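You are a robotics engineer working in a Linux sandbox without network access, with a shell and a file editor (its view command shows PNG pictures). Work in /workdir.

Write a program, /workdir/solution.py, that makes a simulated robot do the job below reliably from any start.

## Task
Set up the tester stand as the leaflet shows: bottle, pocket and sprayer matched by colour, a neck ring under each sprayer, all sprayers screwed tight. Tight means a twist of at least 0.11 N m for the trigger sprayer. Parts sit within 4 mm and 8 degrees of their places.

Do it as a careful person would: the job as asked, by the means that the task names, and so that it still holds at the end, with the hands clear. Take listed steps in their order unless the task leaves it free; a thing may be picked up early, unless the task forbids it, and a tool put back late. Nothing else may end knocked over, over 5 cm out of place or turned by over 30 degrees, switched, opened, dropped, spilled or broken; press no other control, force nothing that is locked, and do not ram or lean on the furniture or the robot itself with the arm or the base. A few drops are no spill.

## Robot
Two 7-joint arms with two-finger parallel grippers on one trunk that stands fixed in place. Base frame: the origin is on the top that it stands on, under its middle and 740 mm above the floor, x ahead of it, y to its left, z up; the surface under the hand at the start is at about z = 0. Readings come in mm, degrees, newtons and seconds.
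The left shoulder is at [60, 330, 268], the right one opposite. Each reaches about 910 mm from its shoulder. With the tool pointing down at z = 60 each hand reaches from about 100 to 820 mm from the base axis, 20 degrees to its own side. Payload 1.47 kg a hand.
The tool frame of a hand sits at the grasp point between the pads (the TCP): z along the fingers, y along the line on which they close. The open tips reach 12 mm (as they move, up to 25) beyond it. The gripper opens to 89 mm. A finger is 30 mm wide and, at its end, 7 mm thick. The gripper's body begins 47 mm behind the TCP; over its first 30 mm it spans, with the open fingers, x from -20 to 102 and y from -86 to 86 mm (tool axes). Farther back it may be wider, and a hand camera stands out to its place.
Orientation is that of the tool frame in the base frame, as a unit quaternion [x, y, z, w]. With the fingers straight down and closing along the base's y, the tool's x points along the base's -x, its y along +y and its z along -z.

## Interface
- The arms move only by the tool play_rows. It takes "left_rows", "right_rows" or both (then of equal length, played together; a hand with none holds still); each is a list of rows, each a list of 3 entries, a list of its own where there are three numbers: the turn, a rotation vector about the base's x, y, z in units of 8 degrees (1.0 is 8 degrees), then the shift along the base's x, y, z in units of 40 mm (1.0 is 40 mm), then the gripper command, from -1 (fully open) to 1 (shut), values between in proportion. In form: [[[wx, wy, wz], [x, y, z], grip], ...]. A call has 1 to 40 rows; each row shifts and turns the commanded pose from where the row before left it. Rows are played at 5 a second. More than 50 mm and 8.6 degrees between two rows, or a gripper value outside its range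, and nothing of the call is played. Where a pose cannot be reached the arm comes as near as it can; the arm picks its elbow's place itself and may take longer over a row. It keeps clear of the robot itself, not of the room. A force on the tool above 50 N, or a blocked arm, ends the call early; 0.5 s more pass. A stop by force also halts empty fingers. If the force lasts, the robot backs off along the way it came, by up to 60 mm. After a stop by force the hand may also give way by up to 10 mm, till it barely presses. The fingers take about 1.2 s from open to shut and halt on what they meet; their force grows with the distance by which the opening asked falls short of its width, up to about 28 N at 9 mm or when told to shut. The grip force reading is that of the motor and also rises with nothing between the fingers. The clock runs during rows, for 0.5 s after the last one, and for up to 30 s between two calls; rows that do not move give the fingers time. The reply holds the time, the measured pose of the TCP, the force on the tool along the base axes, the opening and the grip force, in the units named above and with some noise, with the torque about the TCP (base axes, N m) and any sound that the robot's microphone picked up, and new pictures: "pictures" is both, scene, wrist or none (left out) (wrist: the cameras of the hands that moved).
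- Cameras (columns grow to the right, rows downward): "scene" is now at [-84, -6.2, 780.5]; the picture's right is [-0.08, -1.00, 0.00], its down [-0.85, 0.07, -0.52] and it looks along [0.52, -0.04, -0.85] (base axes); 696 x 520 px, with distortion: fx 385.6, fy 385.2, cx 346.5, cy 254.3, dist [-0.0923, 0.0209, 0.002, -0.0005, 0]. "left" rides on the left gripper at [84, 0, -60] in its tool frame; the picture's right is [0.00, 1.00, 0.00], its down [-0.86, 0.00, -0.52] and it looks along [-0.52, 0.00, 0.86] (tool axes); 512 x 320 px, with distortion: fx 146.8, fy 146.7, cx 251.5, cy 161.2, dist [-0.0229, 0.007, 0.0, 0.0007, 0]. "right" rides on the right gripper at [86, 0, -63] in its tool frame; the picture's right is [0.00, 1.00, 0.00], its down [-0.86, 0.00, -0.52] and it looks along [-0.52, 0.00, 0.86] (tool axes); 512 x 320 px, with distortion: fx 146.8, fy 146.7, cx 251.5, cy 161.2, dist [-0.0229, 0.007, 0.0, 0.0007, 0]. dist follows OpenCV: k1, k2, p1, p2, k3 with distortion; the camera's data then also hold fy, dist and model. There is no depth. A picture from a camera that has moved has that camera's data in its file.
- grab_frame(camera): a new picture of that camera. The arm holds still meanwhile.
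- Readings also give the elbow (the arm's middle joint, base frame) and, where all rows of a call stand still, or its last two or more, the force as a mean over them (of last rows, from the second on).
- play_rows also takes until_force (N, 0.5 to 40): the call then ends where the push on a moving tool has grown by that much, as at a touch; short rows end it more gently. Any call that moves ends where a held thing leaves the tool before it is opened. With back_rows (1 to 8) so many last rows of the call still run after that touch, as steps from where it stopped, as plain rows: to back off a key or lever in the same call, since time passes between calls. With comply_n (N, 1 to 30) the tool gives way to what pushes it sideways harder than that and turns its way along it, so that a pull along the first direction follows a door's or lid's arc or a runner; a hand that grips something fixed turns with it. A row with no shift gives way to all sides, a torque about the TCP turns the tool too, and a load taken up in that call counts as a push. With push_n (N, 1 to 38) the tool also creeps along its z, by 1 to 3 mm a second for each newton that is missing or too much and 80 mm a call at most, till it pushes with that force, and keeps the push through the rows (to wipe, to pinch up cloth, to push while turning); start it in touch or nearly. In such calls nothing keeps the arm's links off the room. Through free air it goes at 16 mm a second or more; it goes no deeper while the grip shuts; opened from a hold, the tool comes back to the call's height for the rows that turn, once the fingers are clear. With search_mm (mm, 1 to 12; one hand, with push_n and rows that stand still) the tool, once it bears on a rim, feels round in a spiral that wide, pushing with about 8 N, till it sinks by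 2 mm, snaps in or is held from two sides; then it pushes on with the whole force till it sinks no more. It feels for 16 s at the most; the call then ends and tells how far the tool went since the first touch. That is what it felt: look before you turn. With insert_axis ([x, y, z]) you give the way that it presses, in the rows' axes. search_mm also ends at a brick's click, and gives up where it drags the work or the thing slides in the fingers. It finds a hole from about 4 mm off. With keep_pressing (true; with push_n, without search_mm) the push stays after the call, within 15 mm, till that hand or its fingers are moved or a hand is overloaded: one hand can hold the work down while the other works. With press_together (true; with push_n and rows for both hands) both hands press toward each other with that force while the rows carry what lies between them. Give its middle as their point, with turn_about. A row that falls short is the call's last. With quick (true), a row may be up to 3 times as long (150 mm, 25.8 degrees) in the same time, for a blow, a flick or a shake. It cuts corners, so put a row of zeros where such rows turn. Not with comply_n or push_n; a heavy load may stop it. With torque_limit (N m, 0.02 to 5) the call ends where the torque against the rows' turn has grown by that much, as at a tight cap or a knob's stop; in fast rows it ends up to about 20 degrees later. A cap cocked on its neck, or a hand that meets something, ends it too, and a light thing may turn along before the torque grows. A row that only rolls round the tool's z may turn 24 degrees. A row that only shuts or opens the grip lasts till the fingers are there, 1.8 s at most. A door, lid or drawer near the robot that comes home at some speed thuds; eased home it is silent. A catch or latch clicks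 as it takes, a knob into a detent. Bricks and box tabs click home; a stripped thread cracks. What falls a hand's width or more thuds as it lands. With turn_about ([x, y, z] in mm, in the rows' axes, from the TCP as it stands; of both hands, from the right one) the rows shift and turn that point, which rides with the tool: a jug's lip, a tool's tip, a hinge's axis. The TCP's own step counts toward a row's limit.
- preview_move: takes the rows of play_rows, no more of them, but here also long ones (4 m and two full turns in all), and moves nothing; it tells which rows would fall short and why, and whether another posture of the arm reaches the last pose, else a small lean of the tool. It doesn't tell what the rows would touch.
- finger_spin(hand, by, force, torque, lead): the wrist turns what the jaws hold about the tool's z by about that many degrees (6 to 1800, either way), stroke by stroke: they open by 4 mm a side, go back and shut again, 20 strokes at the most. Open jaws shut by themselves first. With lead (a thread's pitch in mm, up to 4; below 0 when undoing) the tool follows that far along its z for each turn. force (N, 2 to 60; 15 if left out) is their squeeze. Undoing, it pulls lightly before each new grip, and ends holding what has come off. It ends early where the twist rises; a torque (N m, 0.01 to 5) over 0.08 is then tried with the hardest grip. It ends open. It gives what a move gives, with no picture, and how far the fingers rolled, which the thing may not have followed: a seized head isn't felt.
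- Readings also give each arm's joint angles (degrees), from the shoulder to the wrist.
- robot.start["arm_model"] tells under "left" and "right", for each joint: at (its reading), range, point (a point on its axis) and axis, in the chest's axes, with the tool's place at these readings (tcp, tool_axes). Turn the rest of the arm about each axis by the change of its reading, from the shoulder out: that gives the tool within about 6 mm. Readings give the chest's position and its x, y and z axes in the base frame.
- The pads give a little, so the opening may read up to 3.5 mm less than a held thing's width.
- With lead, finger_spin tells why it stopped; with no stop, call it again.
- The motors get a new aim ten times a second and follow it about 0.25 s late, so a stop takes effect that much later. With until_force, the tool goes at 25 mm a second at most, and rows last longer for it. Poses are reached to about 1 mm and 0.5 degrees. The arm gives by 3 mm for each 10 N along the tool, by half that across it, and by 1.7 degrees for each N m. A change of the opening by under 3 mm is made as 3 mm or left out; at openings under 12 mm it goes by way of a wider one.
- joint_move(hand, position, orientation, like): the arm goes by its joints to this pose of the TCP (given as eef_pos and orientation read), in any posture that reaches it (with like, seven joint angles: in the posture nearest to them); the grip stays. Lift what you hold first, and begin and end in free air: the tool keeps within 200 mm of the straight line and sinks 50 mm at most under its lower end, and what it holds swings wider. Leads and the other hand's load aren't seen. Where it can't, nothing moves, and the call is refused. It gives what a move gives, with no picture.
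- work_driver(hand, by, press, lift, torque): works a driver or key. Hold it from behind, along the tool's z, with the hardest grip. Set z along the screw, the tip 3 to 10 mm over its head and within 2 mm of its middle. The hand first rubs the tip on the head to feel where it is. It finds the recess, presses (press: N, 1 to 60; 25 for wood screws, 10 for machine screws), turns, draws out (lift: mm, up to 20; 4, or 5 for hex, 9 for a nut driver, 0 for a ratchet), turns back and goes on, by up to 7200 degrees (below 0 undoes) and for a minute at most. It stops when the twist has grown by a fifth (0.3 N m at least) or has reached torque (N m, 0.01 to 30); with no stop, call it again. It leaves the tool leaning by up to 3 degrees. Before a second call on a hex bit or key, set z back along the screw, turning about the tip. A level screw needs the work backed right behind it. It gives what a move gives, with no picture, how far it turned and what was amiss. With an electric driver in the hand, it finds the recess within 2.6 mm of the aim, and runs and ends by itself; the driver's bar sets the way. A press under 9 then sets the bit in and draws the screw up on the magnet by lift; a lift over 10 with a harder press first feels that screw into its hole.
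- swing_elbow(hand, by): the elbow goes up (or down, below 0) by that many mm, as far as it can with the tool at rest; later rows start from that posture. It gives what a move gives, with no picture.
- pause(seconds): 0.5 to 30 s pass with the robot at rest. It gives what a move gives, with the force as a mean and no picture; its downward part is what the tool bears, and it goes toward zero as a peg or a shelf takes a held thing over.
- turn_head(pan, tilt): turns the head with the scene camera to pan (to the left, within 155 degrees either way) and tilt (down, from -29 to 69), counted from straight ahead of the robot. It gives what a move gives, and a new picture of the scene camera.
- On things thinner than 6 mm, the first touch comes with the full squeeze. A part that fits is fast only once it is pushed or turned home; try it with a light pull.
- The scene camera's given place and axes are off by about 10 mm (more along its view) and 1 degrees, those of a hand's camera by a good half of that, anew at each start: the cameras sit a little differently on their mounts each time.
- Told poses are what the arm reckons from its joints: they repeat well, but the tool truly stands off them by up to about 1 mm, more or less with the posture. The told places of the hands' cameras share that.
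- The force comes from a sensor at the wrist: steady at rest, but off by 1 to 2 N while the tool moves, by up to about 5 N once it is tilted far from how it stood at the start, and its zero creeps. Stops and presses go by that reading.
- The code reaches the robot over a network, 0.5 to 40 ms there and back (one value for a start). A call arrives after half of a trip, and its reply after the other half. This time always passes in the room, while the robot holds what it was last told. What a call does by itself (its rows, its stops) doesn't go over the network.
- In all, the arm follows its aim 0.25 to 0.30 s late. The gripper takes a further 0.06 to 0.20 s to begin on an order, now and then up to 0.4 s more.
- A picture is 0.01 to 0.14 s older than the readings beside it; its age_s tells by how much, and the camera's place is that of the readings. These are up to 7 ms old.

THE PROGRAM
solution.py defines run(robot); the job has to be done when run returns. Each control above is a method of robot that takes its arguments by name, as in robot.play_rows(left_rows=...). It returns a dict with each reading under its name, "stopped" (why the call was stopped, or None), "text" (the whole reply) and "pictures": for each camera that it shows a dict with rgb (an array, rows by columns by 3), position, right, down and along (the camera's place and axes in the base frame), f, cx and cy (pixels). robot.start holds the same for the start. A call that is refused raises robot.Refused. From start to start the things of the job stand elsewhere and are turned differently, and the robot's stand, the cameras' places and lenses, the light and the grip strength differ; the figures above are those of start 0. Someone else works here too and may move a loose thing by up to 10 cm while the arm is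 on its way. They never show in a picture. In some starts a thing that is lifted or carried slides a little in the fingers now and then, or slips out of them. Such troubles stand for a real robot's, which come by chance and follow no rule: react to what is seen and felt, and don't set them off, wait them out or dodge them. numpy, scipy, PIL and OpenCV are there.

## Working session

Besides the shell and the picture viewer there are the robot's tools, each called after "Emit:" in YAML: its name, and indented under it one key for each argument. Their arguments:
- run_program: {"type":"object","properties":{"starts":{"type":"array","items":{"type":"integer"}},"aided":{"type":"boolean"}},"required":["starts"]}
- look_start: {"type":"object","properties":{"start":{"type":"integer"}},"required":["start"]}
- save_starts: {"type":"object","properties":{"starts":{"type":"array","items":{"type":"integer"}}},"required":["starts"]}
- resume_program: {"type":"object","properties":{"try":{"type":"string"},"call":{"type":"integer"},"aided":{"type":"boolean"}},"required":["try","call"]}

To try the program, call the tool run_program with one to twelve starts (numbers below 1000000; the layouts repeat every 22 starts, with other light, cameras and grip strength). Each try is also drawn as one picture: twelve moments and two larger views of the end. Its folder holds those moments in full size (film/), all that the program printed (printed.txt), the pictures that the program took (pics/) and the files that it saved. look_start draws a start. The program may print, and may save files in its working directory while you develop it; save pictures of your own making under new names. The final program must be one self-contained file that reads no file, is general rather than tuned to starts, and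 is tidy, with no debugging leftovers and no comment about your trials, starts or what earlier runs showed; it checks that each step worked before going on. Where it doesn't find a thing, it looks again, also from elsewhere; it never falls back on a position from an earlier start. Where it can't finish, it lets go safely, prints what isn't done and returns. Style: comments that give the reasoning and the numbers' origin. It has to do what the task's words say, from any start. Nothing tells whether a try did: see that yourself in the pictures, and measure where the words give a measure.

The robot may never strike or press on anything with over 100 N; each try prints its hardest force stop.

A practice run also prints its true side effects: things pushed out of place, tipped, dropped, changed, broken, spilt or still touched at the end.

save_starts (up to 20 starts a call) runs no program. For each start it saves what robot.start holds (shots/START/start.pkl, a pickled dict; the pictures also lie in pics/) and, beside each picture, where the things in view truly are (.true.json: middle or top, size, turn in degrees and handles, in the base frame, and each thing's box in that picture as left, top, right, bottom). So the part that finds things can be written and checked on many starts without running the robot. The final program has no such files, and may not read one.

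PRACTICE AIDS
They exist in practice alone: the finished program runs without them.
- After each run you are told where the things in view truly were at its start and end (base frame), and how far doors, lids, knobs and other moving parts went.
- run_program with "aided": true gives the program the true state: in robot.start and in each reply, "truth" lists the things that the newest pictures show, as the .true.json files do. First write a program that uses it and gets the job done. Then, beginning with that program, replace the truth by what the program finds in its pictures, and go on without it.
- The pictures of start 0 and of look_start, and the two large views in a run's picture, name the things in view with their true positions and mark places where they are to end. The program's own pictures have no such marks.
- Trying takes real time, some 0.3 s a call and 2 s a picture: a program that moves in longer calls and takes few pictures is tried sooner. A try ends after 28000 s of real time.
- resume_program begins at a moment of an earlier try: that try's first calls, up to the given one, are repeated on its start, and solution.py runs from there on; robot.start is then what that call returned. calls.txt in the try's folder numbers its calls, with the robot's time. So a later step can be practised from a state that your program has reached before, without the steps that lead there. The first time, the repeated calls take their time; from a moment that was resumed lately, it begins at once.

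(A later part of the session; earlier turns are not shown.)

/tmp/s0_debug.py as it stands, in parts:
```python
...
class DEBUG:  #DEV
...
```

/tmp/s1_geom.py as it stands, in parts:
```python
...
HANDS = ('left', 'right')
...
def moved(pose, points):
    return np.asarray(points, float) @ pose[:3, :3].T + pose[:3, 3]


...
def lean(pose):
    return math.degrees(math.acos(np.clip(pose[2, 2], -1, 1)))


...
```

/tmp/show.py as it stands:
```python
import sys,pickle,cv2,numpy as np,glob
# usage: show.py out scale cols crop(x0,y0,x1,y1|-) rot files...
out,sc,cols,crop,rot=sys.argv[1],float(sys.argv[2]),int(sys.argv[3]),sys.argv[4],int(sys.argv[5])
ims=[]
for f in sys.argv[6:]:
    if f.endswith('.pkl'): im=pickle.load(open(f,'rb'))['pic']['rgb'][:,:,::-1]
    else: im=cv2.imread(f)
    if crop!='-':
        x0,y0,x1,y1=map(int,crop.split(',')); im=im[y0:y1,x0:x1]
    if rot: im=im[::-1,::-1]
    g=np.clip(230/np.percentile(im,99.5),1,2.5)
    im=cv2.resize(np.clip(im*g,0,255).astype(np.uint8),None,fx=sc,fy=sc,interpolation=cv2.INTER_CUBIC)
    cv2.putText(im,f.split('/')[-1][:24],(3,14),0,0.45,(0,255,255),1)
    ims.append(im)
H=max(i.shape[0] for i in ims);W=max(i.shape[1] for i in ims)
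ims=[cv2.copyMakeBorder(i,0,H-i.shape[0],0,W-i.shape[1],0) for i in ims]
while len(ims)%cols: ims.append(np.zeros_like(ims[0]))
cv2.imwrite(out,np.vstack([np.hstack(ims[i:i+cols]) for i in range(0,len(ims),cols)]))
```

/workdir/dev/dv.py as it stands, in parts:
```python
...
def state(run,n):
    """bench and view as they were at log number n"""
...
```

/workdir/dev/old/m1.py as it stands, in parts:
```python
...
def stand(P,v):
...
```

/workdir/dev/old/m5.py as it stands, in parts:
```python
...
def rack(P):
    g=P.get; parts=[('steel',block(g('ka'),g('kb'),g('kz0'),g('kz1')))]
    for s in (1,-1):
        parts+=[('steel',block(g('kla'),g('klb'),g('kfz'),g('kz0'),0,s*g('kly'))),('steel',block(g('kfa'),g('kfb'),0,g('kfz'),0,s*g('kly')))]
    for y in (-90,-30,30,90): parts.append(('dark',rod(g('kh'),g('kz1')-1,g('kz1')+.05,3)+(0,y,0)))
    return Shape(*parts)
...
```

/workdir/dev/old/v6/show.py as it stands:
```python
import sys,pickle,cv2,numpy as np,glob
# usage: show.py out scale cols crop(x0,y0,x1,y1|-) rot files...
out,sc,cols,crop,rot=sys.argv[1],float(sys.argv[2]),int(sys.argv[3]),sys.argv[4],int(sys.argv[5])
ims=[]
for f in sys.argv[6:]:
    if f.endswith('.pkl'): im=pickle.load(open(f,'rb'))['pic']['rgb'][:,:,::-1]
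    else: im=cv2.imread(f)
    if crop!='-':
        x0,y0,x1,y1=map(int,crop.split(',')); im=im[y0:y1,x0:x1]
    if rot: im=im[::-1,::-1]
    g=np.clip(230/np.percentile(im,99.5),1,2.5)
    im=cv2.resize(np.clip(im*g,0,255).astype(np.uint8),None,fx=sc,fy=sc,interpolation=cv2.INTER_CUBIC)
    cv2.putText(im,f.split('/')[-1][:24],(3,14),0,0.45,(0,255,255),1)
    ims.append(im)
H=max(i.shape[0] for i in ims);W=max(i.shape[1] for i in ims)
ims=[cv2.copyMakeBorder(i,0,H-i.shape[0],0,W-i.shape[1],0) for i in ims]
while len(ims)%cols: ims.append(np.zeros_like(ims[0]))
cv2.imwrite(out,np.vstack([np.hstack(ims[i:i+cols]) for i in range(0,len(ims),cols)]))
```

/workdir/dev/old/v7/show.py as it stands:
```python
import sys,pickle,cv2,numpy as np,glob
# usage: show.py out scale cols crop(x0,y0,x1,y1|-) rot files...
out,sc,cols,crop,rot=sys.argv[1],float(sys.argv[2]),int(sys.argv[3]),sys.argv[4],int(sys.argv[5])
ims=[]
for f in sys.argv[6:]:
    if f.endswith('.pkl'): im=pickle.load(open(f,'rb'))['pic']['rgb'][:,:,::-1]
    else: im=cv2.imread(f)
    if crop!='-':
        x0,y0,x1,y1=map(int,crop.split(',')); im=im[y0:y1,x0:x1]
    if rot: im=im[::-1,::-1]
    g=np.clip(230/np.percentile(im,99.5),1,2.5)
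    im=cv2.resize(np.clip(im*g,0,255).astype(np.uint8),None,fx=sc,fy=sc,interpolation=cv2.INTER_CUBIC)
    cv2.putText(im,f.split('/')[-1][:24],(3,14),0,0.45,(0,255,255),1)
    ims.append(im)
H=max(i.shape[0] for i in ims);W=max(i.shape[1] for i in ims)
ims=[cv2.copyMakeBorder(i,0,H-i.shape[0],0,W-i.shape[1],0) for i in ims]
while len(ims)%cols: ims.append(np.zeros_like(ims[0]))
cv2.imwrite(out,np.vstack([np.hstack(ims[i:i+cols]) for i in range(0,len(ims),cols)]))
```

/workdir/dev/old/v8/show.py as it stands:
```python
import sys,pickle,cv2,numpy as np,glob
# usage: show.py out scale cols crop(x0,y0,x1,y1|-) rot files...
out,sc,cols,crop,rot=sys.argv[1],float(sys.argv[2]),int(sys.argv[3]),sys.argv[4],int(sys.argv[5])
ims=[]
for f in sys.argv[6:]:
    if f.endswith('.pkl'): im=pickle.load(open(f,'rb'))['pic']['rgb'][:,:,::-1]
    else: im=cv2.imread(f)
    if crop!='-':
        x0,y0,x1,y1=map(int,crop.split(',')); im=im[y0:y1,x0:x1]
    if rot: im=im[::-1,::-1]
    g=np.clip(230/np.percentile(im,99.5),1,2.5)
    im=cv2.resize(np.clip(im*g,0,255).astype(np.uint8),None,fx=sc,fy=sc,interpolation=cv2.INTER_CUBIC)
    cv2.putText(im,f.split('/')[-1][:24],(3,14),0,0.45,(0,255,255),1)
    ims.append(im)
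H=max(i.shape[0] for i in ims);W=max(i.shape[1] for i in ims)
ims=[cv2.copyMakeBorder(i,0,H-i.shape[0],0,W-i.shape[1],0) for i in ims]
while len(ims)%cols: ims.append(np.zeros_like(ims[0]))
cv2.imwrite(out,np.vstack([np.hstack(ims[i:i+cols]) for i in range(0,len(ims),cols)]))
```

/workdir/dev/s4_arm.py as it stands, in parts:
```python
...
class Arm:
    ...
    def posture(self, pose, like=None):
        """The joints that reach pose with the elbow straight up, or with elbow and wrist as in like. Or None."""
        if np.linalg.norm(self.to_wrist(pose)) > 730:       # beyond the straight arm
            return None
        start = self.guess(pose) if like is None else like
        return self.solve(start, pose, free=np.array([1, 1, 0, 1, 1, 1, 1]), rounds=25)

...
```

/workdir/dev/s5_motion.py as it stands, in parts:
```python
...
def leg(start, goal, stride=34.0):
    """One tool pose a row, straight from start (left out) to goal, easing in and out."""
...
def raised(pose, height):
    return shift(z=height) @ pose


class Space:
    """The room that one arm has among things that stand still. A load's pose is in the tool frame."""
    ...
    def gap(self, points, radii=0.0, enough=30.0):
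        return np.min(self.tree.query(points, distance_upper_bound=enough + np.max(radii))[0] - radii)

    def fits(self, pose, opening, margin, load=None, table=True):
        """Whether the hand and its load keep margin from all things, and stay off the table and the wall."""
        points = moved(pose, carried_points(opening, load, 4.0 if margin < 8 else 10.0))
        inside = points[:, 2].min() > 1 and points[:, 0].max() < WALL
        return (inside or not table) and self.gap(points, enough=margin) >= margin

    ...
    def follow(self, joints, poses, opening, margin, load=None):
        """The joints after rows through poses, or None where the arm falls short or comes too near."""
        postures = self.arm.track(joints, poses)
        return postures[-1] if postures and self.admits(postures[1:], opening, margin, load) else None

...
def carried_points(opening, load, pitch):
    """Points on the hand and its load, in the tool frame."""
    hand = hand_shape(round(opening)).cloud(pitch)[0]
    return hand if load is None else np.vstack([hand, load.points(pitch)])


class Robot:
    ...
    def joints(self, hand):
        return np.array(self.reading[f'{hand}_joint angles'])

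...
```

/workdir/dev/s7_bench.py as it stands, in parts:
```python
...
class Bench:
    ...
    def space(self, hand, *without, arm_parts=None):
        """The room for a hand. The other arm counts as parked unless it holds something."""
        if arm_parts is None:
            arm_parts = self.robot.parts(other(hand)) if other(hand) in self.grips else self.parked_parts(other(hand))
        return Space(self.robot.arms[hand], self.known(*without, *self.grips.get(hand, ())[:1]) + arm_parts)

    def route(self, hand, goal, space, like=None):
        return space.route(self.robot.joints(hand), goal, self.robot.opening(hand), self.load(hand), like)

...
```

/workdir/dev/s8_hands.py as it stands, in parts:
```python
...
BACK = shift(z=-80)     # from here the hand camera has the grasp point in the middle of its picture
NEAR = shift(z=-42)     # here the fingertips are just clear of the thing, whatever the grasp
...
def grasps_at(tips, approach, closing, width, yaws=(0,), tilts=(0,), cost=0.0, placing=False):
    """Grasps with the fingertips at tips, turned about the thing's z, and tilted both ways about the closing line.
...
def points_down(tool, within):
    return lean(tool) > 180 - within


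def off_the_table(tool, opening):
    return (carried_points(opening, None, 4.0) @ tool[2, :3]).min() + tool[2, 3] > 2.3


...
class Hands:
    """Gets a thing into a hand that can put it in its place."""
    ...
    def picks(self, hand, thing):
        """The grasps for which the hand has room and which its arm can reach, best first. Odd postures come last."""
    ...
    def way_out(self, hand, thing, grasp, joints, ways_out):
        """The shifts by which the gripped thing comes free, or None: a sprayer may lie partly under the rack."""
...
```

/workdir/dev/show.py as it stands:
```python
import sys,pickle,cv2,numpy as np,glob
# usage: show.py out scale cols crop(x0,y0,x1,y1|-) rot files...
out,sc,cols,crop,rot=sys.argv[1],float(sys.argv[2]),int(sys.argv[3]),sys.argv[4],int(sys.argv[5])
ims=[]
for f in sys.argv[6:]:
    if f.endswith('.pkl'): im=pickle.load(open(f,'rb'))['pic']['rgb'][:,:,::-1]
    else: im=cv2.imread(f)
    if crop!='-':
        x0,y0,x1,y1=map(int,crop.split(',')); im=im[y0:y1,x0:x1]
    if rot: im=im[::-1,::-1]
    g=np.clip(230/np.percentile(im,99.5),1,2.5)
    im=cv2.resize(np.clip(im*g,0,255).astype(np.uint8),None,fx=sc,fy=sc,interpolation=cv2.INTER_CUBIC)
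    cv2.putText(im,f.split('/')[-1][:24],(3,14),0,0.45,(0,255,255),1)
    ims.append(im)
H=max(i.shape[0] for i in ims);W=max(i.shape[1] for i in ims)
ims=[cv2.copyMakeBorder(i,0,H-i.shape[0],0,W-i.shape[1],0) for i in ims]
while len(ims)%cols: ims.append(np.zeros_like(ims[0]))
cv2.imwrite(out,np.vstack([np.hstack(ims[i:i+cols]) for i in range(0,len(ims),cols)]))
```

```bash
cd /workdir/dev; cat > y10.py <<'EOF'
from dv import *
DEBUG.save=False; DEBUG.log=classmethod(lambda c,*a: None)
r,b,v=state('054_start139',85)
h=Hands(b); t=b.sprayers['green']; print(t.pose, b.rack.pose[:3,3], b.stand.pose[:3,3], r.pose('right')[:3,3], r.joints('right'))
r0,b0,v0=state('054_start139',83); t0=b0.sprayers['green']; print(t0.pose)
for name,pose in (('after',t.pose),('before',t0.pose)):
  t.pose=pose
  for hand in HANDS:
    P=h.picks(hand,t); print(name,hand,len(P))
    sp=b.space(hand,t); ways=functools.cache(h.ways_out); itself=Space(r.arms[hand],[t]); everything=b.space(hand)
    for p in P[:14]:
        tool=t.pose@p.grasp.pose
        s=''
        for ready in (tool @ BACK, raised(tool @ NEAR, 40)):
            way=everything.route(sp.arm.parked,ready,p.opening,like=p.joints); poses = leg(ready, tool @ NEAR, 8) + leg(tool @ NEAR, tool, 8)
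            s+=' way %s follow %s'%(bool(way), way and sp.follow(way.joints,poses,p.opening,3) is not None)
        print('  ',tool[:3,3],'tilt %.0f'%(180-lean(tool)),p.opening,'gap %.1f'%sp.gap(moved(tool,carried_points(p.opening,None,4.0))),p.joints.round(),'self',itself.fits(tool,p.opening,1.5),'out',h.way_out(hand,t,p.grasp,p.joints,ways),s)
    print(' ways',[np.sum(w,0).round() for w in ways(t)][:10])
EOF
timeout 570 python y10.py; python show.py tmp_w.png 2 2 - 1 ../runs/054_start139/snap083* ../runs/054_start139/snap084*
```

```text
[[  -0.2    0.    -1.   422.5]
 [   1.     0.    -0.2 -177.5]
 [   0.    -1.    -0.    19.5]
 [   0.     0.     0.     1. ]] [ 430.  -351.3   -0. ] [400.6 -50.   -0. ] [ 520.5 -173.6  117.3] [ 11.7  11.2   2.9 123.3  16.1  45.9 -11.5]
[[  -0.3    0.    -1.   424.6]
 [   1.     0.    -0.3 -177.6]
 [   0.    -1.    -0.    19.8]
 [   0.     0.     0.     1. ]]
after left 0
 ways [array([  0.,   0., 140.]), array([ -5.,   2., 140.]), array([  5.,   0., 140.]), array([  5.,   2., 140.]), array([ -5.,  -2., 140.]), array([ -4.,  -3., 140.]), array([ -3.,  -4., 140.]), array([ -1.,  -5., 140.]), array([  1.,  -5., 140.]), array([  3.,  -4., 140.])]
after right 4
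   [ 525.9 -168.4   37.3] tilt 56 26.2 gap 3.9 [  5.  60.   0.  67.  27. 104. -32.] self True out [array([  0.,   0., 140.])]  way False follow None way False follow None
   [ 525.9 -168.4   37.3] tilt 56 16.2 gap 3.9 [  5.  60.   0.  67.  27. 104. -32.] self True out [array([  0.,   0., 140.])]  way False follow None way False follow None
   [ 525.9 -168.4   37.3] tilt 56 26.2 gap 3.9 [  5.  60.   0.  67.  27. 104. 148.] self True out [array([  0.,   0., 140.])]  way False follow None way False follow None
   [ 525.9 -168.4   37.3] tilt 56 16.2 gap 3.9 [  5.  60.   0.  67.  27. 104. 148.] self True out [array([  0.,   0., 140.])]  way False follow None way False follow None
 ways [array([  0.,   0., 140.]), array([ -5.,   2., 140.]), array([  5.,   0., 140.]), array([  5.,   2., 140.]), array([ -5.,  -2., 140.]), array([ -4.,  -3., 140.]), array([ -3.,  -4., 140.]), array([ -1.,  -5., 140.]), array([  1.,  -5., 140.]), array([  3.,  -4., 140.])]
before left 2
   [ 517.3 -157.4   38.3] tilt 12 16.2 gap 3.5 [49. 66.  0. 44. -6. 81. 65.] self True out None  way False follow None way False follow None
   [ 517.3 -157.4   38.3] tilt 12 16.2 gap 3.5 [  49.   66.    0.   44.   -6.   81. -115.] self True out None  way False follow None way False follow None
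 ways [array([  0.,   0., 140.]), array([  5.,   0., 140.]), array([ -5.,  -2., 140.]), array([ -4.,  -3., 140.]), array([ -3.,  -4., 140.]), array([ -1.,  -5., 140.]), array([  1.,  -5., 140.]), array([  3.,  -4., 140.]), array([  4.,  -3., 140.]), array([  5.,  -2., 140.])]
before right 10
   [ 517.3 -157.4   38.3] tilt 12 16.2 gap 3.5 [ 17.  21.   0. 125.  22.  35. -15.] self True out [array([  0.,   0., 140.])]  way True follow True way True follow True
   [ 518.2 -161.    37. ] tilt 25 16.2 gap 3.7 [ 12.  23.   0. 123.  40.  42. -34.] self True out [array([  0.,   0., 140.])]  way True follow True way True follow True
   [ 517.3 -157.4   38.3] tilt 12 16.2 gap 3.5 [ 17.  21.   0. 125.  22.  35. 165.] self True out None  way True follow True way True follow True
   [ 519.5 -165.8   33.5] tilt 45 16.2 gap 4.8 [  3.  30.   0. 116.  55.  59. -52.] self True out [array([  0.,   0., 140.])]  way True follow True way True follow True
   [ 519.5 -165.8   33.5] tilt 45 26.2 gap 3.8 [  3.  30.   0. 116.  55.  59. -52.] self True out [array([  0.,   0., 140.])]  way True follow True way True follow True
   [ 518.7 -162.4   30. ] tilt 45 16.2 gap 3.9 [  3.  31.   0. 117.  55.  58. -53.] self True out [array([  0.,   0., 140.])]  way True follow True way True follow True
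   [ 528.  -166.5   36.4] tilt 57 26.2 gap 4.3 [  6.  62.   0.  63.  27. 106. -32.] self True out [array([  0.,   0., 140.])]  way False follow None way False follow None
   [ 528.  -166.5   36.4] tilt 57 16.2 gap 4.2 [  6.  62.   0.  63.  27. 106. -32.] self True out [array([  0.,   0., 140.])]  way False follow None way False follow None
   [ 528.  -166.5   36.4] tilt 57 26.2 gap 4.3 [  6.  62.   0.  63.  27. 106. 148.] self True out [array([  0.,   0., 140.])]  way False follow None way False follow None
   [ 528.  -166.5   36.4] tilt 57 16.2 gap 4.2 [  6.  62.   0.  63.  27. 106. 148.] self True out [array([  0.,   0., 140.])]  way False follow None way False follow None
 ways [array([  0.,   0., 140.]), array([  5.,   0., 140.]), array([ -5.,  -2., 140.]), array([ -4.,  -3., 140.]), array([ -3.,  -4., 140.]), array([ -1.,  -5., 140.]), array([  1.,  -5., 140.]), array([  3.,  -4., 140.]), array([  4.,  -3., 140.]), array([  5.,  -2., 140.])]
```

View /workdir/dev/tmp_w.png

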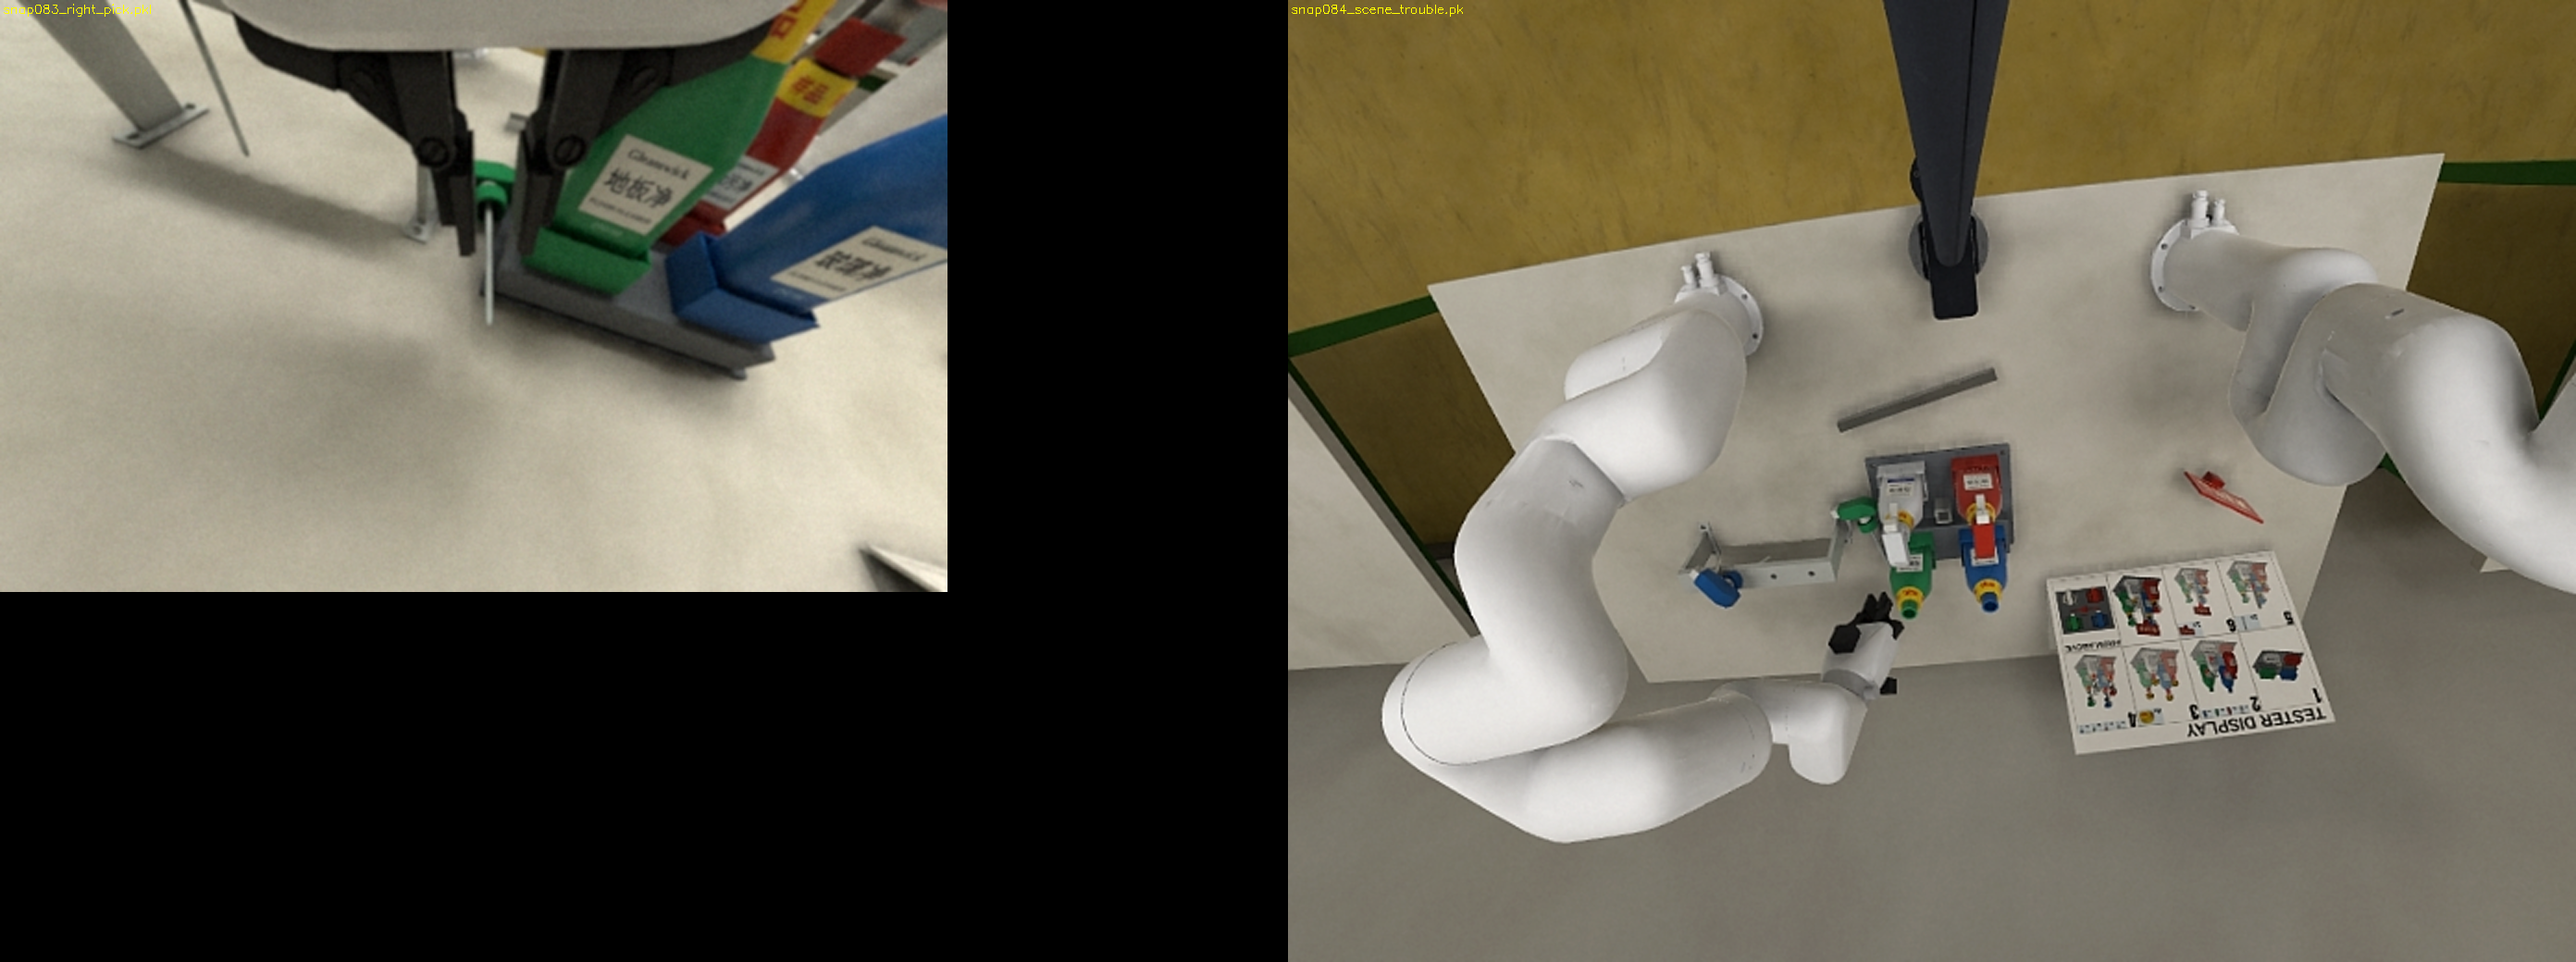

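```bash
cd /workdir/dev; grep -n "TUBE" s2_shapes.py | head -4; cat mc4.py; cat > y11.py <<'EOF'
from dv import *
DEBUG.save=False; DEBUG.log=classmethod(lambda c,*a: None)
r,b,v=state('054_start139',85)
h=Hands(b); t=b.sprayers['green']; sp=b.space('right',t)
for z in (-95,-102,-109):
  for yaw in (0,12,-12,25,-25,35,-35,45,-45):
    o=[]
    for g in grasps_at((0,12,z),Y,X,4.2,(yaw,yaw+180),(0,20,40)):
        tool=t.pose@g.pose
        if not(points_down(tool,68) and off_the_table(tool,4.2)): continue
        P=moved(tool,carried_points(16.2,None,4.0)); d,i=sp.tree.query(P)
        if d.min()>2.5: o.append('%.1f(t%.0f z%.0f%s)'%(d.min(),180-lean(tool),sp.tree.data[i[d.argmin()]][2],'' if r.arms['right'].posture(tool) is not None else ' x'))
    print(z,yaw,*o)
EOF
python y11.py
```

```text
10:TUBE, HEAD_TOP = 108.0, 54.0        # below and above the rim of a sprayer's collar
55:                 ('white', rod(4.2, -TUBE, 0.5, 2)), ('white', slab(trigger, 10.5)),
# things that lie against the leaflet
from mc import *
DEBUG.save=False; DEBUG.log=lambda *a:None
def case4(kind,seed):
    g=np.random.default_rng(seed); st=(0,3,4,5,7,8,9,10,11,12,13)[seed%11]; r,b=first(st)
    x=stage(b,{'bottle':g.integers(4),'ring':4+g.integers(4),'sprayer':8+g.integers(4),'post':12,'sign':13}[kind])
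    L=b.leaflet.pose; n=L[:3,:3]@moved(turn(Y,29),-X)
    sp=Space(None,b.known(x,b.leaflet)+[MAST])
    for _ in range(200):
        if kind=='bottle' and g.random()<0.6:
            roll=g.choice([0,35,61,61,61,90]); up=moved(turn(Z,roll*g.choice([1,-1])),X); yaw=90+180*g.integers(2)+g.normal()*6
            q=resting(x.shape,up); q=turn(Z,yaw-math.degrees(math.atan2(q[1,2],q[0,2])))@q
            if roll not in(0,90) and (q[:3,1]*np.sign(q[2,1]))[0]<0: continue
        else:
            R=rests_of(x); up=X if kind=='post' else R[g.integers(len(R))][0]; q=turn(Z,g.uniform(0,360))@resting(x.shape,up)
        q=L@shift(-200,g.uniform(-200,200))@q
        d=((x.put(q).points()-L[:3,3])@n).min()-2.5
        q=shift(*L[:3,0]*d/abs(n@L[:3,0]))@q
        if sp.gap(x.put(q).points())>3: break
    x.pose=q; return r,b,Hands(b),x,st
if __name__=='__main__':
    kind=sys.argv[1]; bad=0; T=time.time()
    for seed in range(int(sys.argv[2]),int(sys.argv[3])):
        r,b,H,x,st=case4(kind,seed); t0=time.time()
        if not any(any(H.with_a_way(h,x,H.picks(h,x))) for h in b.hands_for(x.middle())):
            N=H.in_the_way(x); bad+=not N
            print(kind,seed,x.middle(),'up',np.round(x.pose[2,:3]*10),'axis',np.round(x.pose[:3,2]*10),'picks',[len(H.picks(h,x)) for h in HANDS],'freed' if N else 'STUCK','%.0fs'%(time.time()-t0),flush=True)
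    print(kind,'stuck',bad,'time %.0f'%(time.time()-T))
-95 0
-95 12
-95 -12
-95 25
-95 -25
-95 35
-95 -35
-95 45
-95 -45 2.8(t45 z30)
-102 0 5.9(t39 z27 x) 7.2(t19 z19) 7.2(t19 z19 x) 5.9(t39 z27)
-102 12 7.6(t22 z15) 5.8(t40 z23)
-102 -12 8.0(t12 z8) 8.0(t12 z8) 6.1(t40 z30 x) 7.1(t22 z23) 7.1(t22 z23 x) 6.1(t40 z30)
-102 25 5.8(t31 z114) 5.8(t45 z19)
-102 -25 8.5(t25 z27) 6.6(t45 z34) 7.3(t31 z27) 7.3(t31 z27) 6.6(t45 z34)
-102 35 3.8(t39 z102) 5.8(t50 z19)
-102 -35 8.9(t35 z30) 7.1(t50 z34) 7.6(t39 z27) 7.6(t39 z27) 7.1(t50 z34)
-102 45 3.4(t48 z102) 6.1(t56 z15)
-102 -45 9.1(t45 z34) 7.8(t56 z38) 7.5(t48 z30) 7.5(t48 z30) 7.8(t56 z38)
-109 0 5.7(t1 z142 x) 5.7(t1 z142) 12.5(t39 z27 x) 14.0(t19 z19) 11.8(t19 z133 x) 12.5(t39 z27)
-109 12 8.4(t40 z142) 13.4(t22 z8) 12.5(t40 z27)
-109 -12 14.0(t12 z8) 14.0(t12 z8) 12.9(t40 z30 x) 13.9(t22 z23) 13.9(t22 z23 x) 12.9(t40 z30)
-109 25 12.2(t31 z8) 12.6(t45 z23)
-109 -25 15.3(t25 z27) 13.3(t45 z34) 13.9(t31 z27) 13.9(t31 z27) 13.3(t45 z34)
-109 35 10.5(t39 z102) 12.6(t50 z19)
-109 -35 15.4(t35 z30) 14.0(t50 z34) 14.1(t39 z27) 14.1(t39 z27) 14.0(t50 z34)
-109 45 10.4(t48 z102) 11.8(t56 z8 x)
-109 -45 15.9(t45 z34) 14.4(t56 z38) 14.4(t48 z30) 14.4(t48 z30) 14.4(t56 z38)
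```

```bash
cd /workdir/dev; cat mc.py; cat mc3.py | head -40; ls ../runs | grep -E "^04[0-9]|^03[89]" | tr '\n' ' '
```

```text
# how often can a thing that lies somewhere on the table be got at?
from dv import *
import sys
def first(st):
    run=sorted(d.split('/')[-1] for d in glob.glob(f'/workdir/runs/0*_start{st}') if glob.glob(d+'/snap000*') and glob.glob(d+'/snap*_pick*') and int(d.split('/')[-1][:3])>=17)[-1]
    n=int(sorted(glob.glob(f'/workdir/runs/{run}/snap*_pick*'))[0].split('snap')[1][:3])+1
    r,b,v=state(run,n)
    for h in HANDS: setjoints(r,h,r.arms[h].parked,WIDE)
    return r,b
def stage(b,k):
    S=b.stand.pose
    def put(x,p): x.pose=p; b.fixed.add(x)
    for i,c in enumerate(COLOURS):
        if k>i: put(b.bottles[c],S@shift(*SEATS[c]))
        if k>4+i: put(b.rings[i],S@shift(*SEATS[c])@shift(z=126))
        if k>8+i: put(b.sprayers[c],S@shift(*SEATS[c])@shift(z=147))
    if k>12: put(b.post,S@shift(z=133))
    return (list(b.bottles.values())+b.rings+list(b.sprayers.values())+[b.post,b.sign])[k]
def case(kind,seed,starts=(0,3,4,5,7,8,9,10,11,12,13)):
    g=np.random.default_rng(seed); st=starts[seed%len(starts)]; r,b=first(st)
    k={'bottle':g.integers(4),'ring':4+g.integers(4),'sprayer':8+g.integers(4),'post':12,'sign':13}[kind]
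    x=stage(b,k); home=x.middle(); sp=Space(None,b.known(x)+[MAST]+[Thing('f',Shape(('robot',rod(128,0,200))),shift(*a.foot)) for a in r.arms.values()])
    while True:
        f=g.uniform(); p=home*f+b.stand.pose[:3,3]*(1-f)+g.normal(size=3)*(110 if kind=='ring' else 60); p[2]=0
        R=rests_of(x); up=R[g.integers(len(R))][0]
        if kind=='post': up=X
        q=turn(Z,g.uniform(0,360))@resting(x.shape,up); q=shift(*(p-x.put(q).middle()*(1,1,0)))@q
        if sp.gap(x.put(q).points())>3 and -40<p[0]<640 and abs(p[1])<800 and np.abs(p-b.stand.pose[:3,3])[:2].max()>90: break
    x.pose=q
    return r,b,Hands(b),x,st
if __name__=='__main__':
    kind=sys.argv[1]; bad=0; T=time.time()
    for seed in range(int(sys.argv[2]),int(sys.argv[3])):
        r,b,H,x,st=case(kind,seed)
        ok=any(any(H.with_a_way(h,x,H.picks(h,x))) for h in b.hands_for(x.middle()))
        if not ok:
            N=H.in_the_way(x); bad+=not N
            near=min([(cdist(t.points(),x.points()).min(),t.name) for t in b.known(x)+[MAST]]+[(np.linalg.norm((a.foot-x.middle())[:2])-84,'foot') for a in r.arms.values()])
            print(kind,seed,'st',st,x.middle(),'lean %.0f'%lean(x.pose),'near %.0f %s'%near,'picks',[len(H.picks(h,x)) for h in HANDS],'freed' if N else 'STUCK',flush=True)
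    print(kind,'stuck',bad,'time %.0f'%(time.time()-T))
def explain(kind,seed,n=4):
    r,b,H,x,st=case(kind,seed)
    for h in HANDS:
        for p in H.picks(h,x)[:n]:
            tool=x.pose@p.grasp.pose; itself=Space(r.arms[h],[x]); arm=r.arms[h]
            wo=H.way_out(h,x,p.grasp); way=b.space(h).route(r.joints(h),tool@BACK,p.opening)
            print(seed,h,'tilt %.0f'%(180-lean(tool)),p.opening,'itself',itself.fits(tool,p.opening,1.5),'out',wo and len(wo),'route',bool(way),way and b.space(h,x).follow(way.joints,leg(tool@BACK,tool),p.opening,3) is not None,arm.posture(tool),arm.posture(tool@BACK))
# things that lie against the rack or the stand
from mc import *
DEBUG.save=False; DEBUG.log=lambda *a:None
def case3(kind,seed):
    g=np.random.default_rng(seed); st=(0,3,4,5,7,8,9,10,11,12,13)[seed%11]; r,b=first(st)
    x=stage(b,{'bottle':g.integers(4),'ring':4+g.integers(4),'sprayer':8+g.integers(4),'post':12,'sign':13}[kind])
    sp=Space(None,b.known(x)+[MAST]+[Thing('f',Shape(('robot',rod(128,0,200))),shift(*a.foot)) for a in r.arms.values()]); fx=Space(None,[b.stand,b.rack])
    while True:
        c=(b.stand,b.rack)[g.integers(2) if kind in('sprayer','ring') else 0].pose[:3,3]; p=c+g.uniform(-200,200,3)*(1,1,0)
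        R=rests_of(x); up=X if kind=='post' else R[g.integers(len(R))][0]
        q=turn(Z,g.uniform(0,360))@resting(x.shape,up); q=shift(*(p-x.put(q).middle()*(1,1,0)))@q; P=x.put(q).points()
        l=moved(inverse(b.stand.pose),P)
        if sp.gap(P)>1.5 and fx.gap(P)<6 and not np.any((np.abs(l[:,0])<97)&(np.abs(l[:,1])<115)&(l[:,2]<8)) and np.abs(p-b.stand.pose[:3,3])[:2].max()>100: break
    x.pose=q; return r,b,Hands(b),x,st
if __name__=='__main__':
    kind=sys.argv[1]; bad=0; T=time.time()
    for seed in range(int(sys.argv[2]),int(sys.argv[3])):
        r,b,H,x,st=case3(kind,seed); t0=time.time()
        if not any(any(H.with_a_way(h,x,H.picks(h,x))) for h in b.hands_for(x.middle())):
            N=H.in_the_way(x); bad+=not N
            print(kind,seed,'from stand',(x.middle()-b.stand.pose[:3,3])[:2],'from rack',(x.middle()-b.rack.pose[:3,3])[:2],'axis',x.pose[:3,2],'picks',[len(H.picks(h,x)) for h in HANDS],'freed' if N else 'STUCK','%.0fs'%(time.time()-t0),flush=True)
    print(kind,'stuck',bad,'time %.0f'%(time.time()-T))
038_start23 038_start26 038_start27 038_start28 038_start29 038_start30 038_start31 038_start32 038_start34 038_start35 038_start36 038_start37 039_start35 039_start39 039_start40 039_start41 039_start42 039_start43 039_start44 039_start45 039_start46 039_start47 039_start55 039_start57 040_start23 040_start35 040_start42 040_start45 041_start66 041_start69 041_start73 041_start76 041_start81 041_start86 042_start66 042_start76 042_start81 043_start81 044_start81 045_start81 046_start81 047_start103 047_start66 047_start81 047_start98 048_start103 048_start90 048_start93 048_start98 049_start100 049_start102 049_start105 049_start92 049_start94 049_start95 049_start96 049_start97 
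```

```bash
cd /workdir; ls dev; ls dev/old 2>/dev/null; ls old 2>/dev/null; wc -l dev/s*.py; grep -n "def find_leaning" -A48 dev/s7*.py
```

```text
b1.py
b2.py
bd.sh
build.py
cal012.pkl
drop.py
dv.py
ed.py
ends_050.png
endsheet.py
l1.py
lg.sh
mc.py
mc2.py
mc3.py
mc4.py
mct.py
offl.py
old
reg.py
regs.py
s0_debug.py
s1_geom.py
s2_shapes.py
s3_view.py
s4_arm.py
s5_motion.py
s6_search.py
s7_bench.py
s8_hands.py
s9_job.py
show.py
sm.sh
sv.py
t10.py
t11.py
t12.py
t3.py
t4.py
t5.py
t6.py
t7.py
t8.py
t9.py
tmp_125.png
tmp_w.png
v1.py
v2.py
v3.py
w1.py
w10.py
w11.py
w12.py
w13.py
w14.py
w15.py
w16.py
w17.py
w18.py
w2.py
w3.py
w4.py
w5.py
w6.py
w7.py
w8.py
w9.py
x1.py
y1.py
y10.py
y11.py
y2.py
y3.py
y4.py
y5.py
y6.py
y7.py
y8.py
y9.py
P20.pkl
P20b.pkl
P20c.pkl
P20d.pkl
P20e.pkl
P20f.pkl
e1.py
e2.py
e3.py
e4.py
e5.py
e6.py
e7.py
k1.py
kin0.py
lib0.py
m1.py
m2.py
m3.py
m4.py
m5.py
m6.py
m7.py
old_s3_view.py
s3_view_a.py
sf.py
t1.py
t2.py
v10
v11
v12
v13
v14
v2
v3
v4
v5
v6
v7
v8
v9
vis0.py
    45 dev/s0_debug.py
   257 dev/s1_geom.py
    64 dev/s2_shapes.py
   239 dev/s3_view.py
   155 dev/s4_arm.py
   279 dev/s5_motion.py
   117 dev/s6_search.py
   420 dev/s7_bench.py
   451 dev/s8_hands.py
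   348 dev/s9_job.py
    18 dev/show.py
    12 dev/sv.py
  2405 total
255:    def find_leaning(self, thing, views, spot):
256-        """What has fallen may lean on something, and then matches poorly or not at all in the known ways of lying.
257-
258-        The scan tells such a pose only roughly, so the best guesses are jiggled, at times turned over, and
259-        fitted anew. So many tries also better a wrong guess, so the outcome has to be plainly the best.
260-        """
261-        lying = 0 if thing.pose is None else self.settle(thing, thing.pose, views)[1]
262-        if lying > SURE + 0.07:
263-            return
264-        settle = functools.partial(self.settle, thing, views=views, reaches=(10, 7, 5, 3, 2, 1.5), play=LEANING)
265-        area, middle = around(thing.middle() if lying else spot, 170), shift(*thing.shape.middle)
266-        results = [settle(guess) for guess in scan(views, thing, ANY_REST, self.known(thing), area, 30, 200)]
267-        for attempt in range(160):
268-            results.sort(key=lambda result: -result[1])
269-            pose = results[int(self.random.exponential(3)) % len(results)][0]
270-            jiggle = twist(self.random.normal(size=6) * (8, 8, 8, 12, 12, 12))      # about as far as a fit reaches
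271-            if attempt % 4 == 3:
272-                jiggle = jiggle @ turn((X, Y, Z)[attempt % 3], 180)
273-            results.append(settle(pose @ middle @ jiggle @ inverse(middle)))
274-        pose, quality = max(results, key=lambda result: result[1])
275-        DEBUG.log('leaning', thing.name, thing.put(pose).middle(), f'lean {lean(pose):.0f}', quality, 'lying', float(lying), DEBUG.off(self.robot, thing.put(pose)))  #DEV
276-        if quality > max(SURE, lying + 0.1):
277-            thing.pose = pose
278-
279-    def find_all(self, views):
280-        """A poor match may be another thing or lie behind one, so it is sought again once the rest is known."""
281-        self.find(views)
282-        for thing in self.known(*self.fixed):
283-            if self.settle(thing, thing.pose, views)[1] < SURE:
284-                self.forget(thing)
285-        self.find(views)
286-
287-    def calibrate(self, views, reaches):
288-        """The stand has sharp edges and a known size, so views of it from several sides tell the cameras' errors."""
289-        cameras = list({view.camera: None for view in views})
290-        fit(views, [self.stand], self.known(self.stand), STANDING, reaches, cameras=cameras)
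291-
292-    def find_stand(self, first_guess):
293-        """Looks from both hands at first_guess and, if need be, all over the table; gives the pictures."""
294-        for spot in [first_guess, *ALL_OVER[:3]]:
295-            views = [view for hand, side in zip(HANDS, (1, -1)) for (x, y), azimuth, pitch in SURVEY
296-                     for view in self.view_from(hand, spot + (x, y * side, 0), 430, azimuth * side, pitch, 320)]
297-            for guess in scan(views, self.stand, USUAL_RESTS['stand'], [], TABLE, 3) if views else ():
298-                self.stand.pose = guess
299-                self.calibrate(views, (10, 8, 6, 4, 3, 2, 1.5))
300-                if match(views, self.stand, [])[0] > THERE:
301-                    return views
302-                self.stand.pose = None
303-                for view in views:
```

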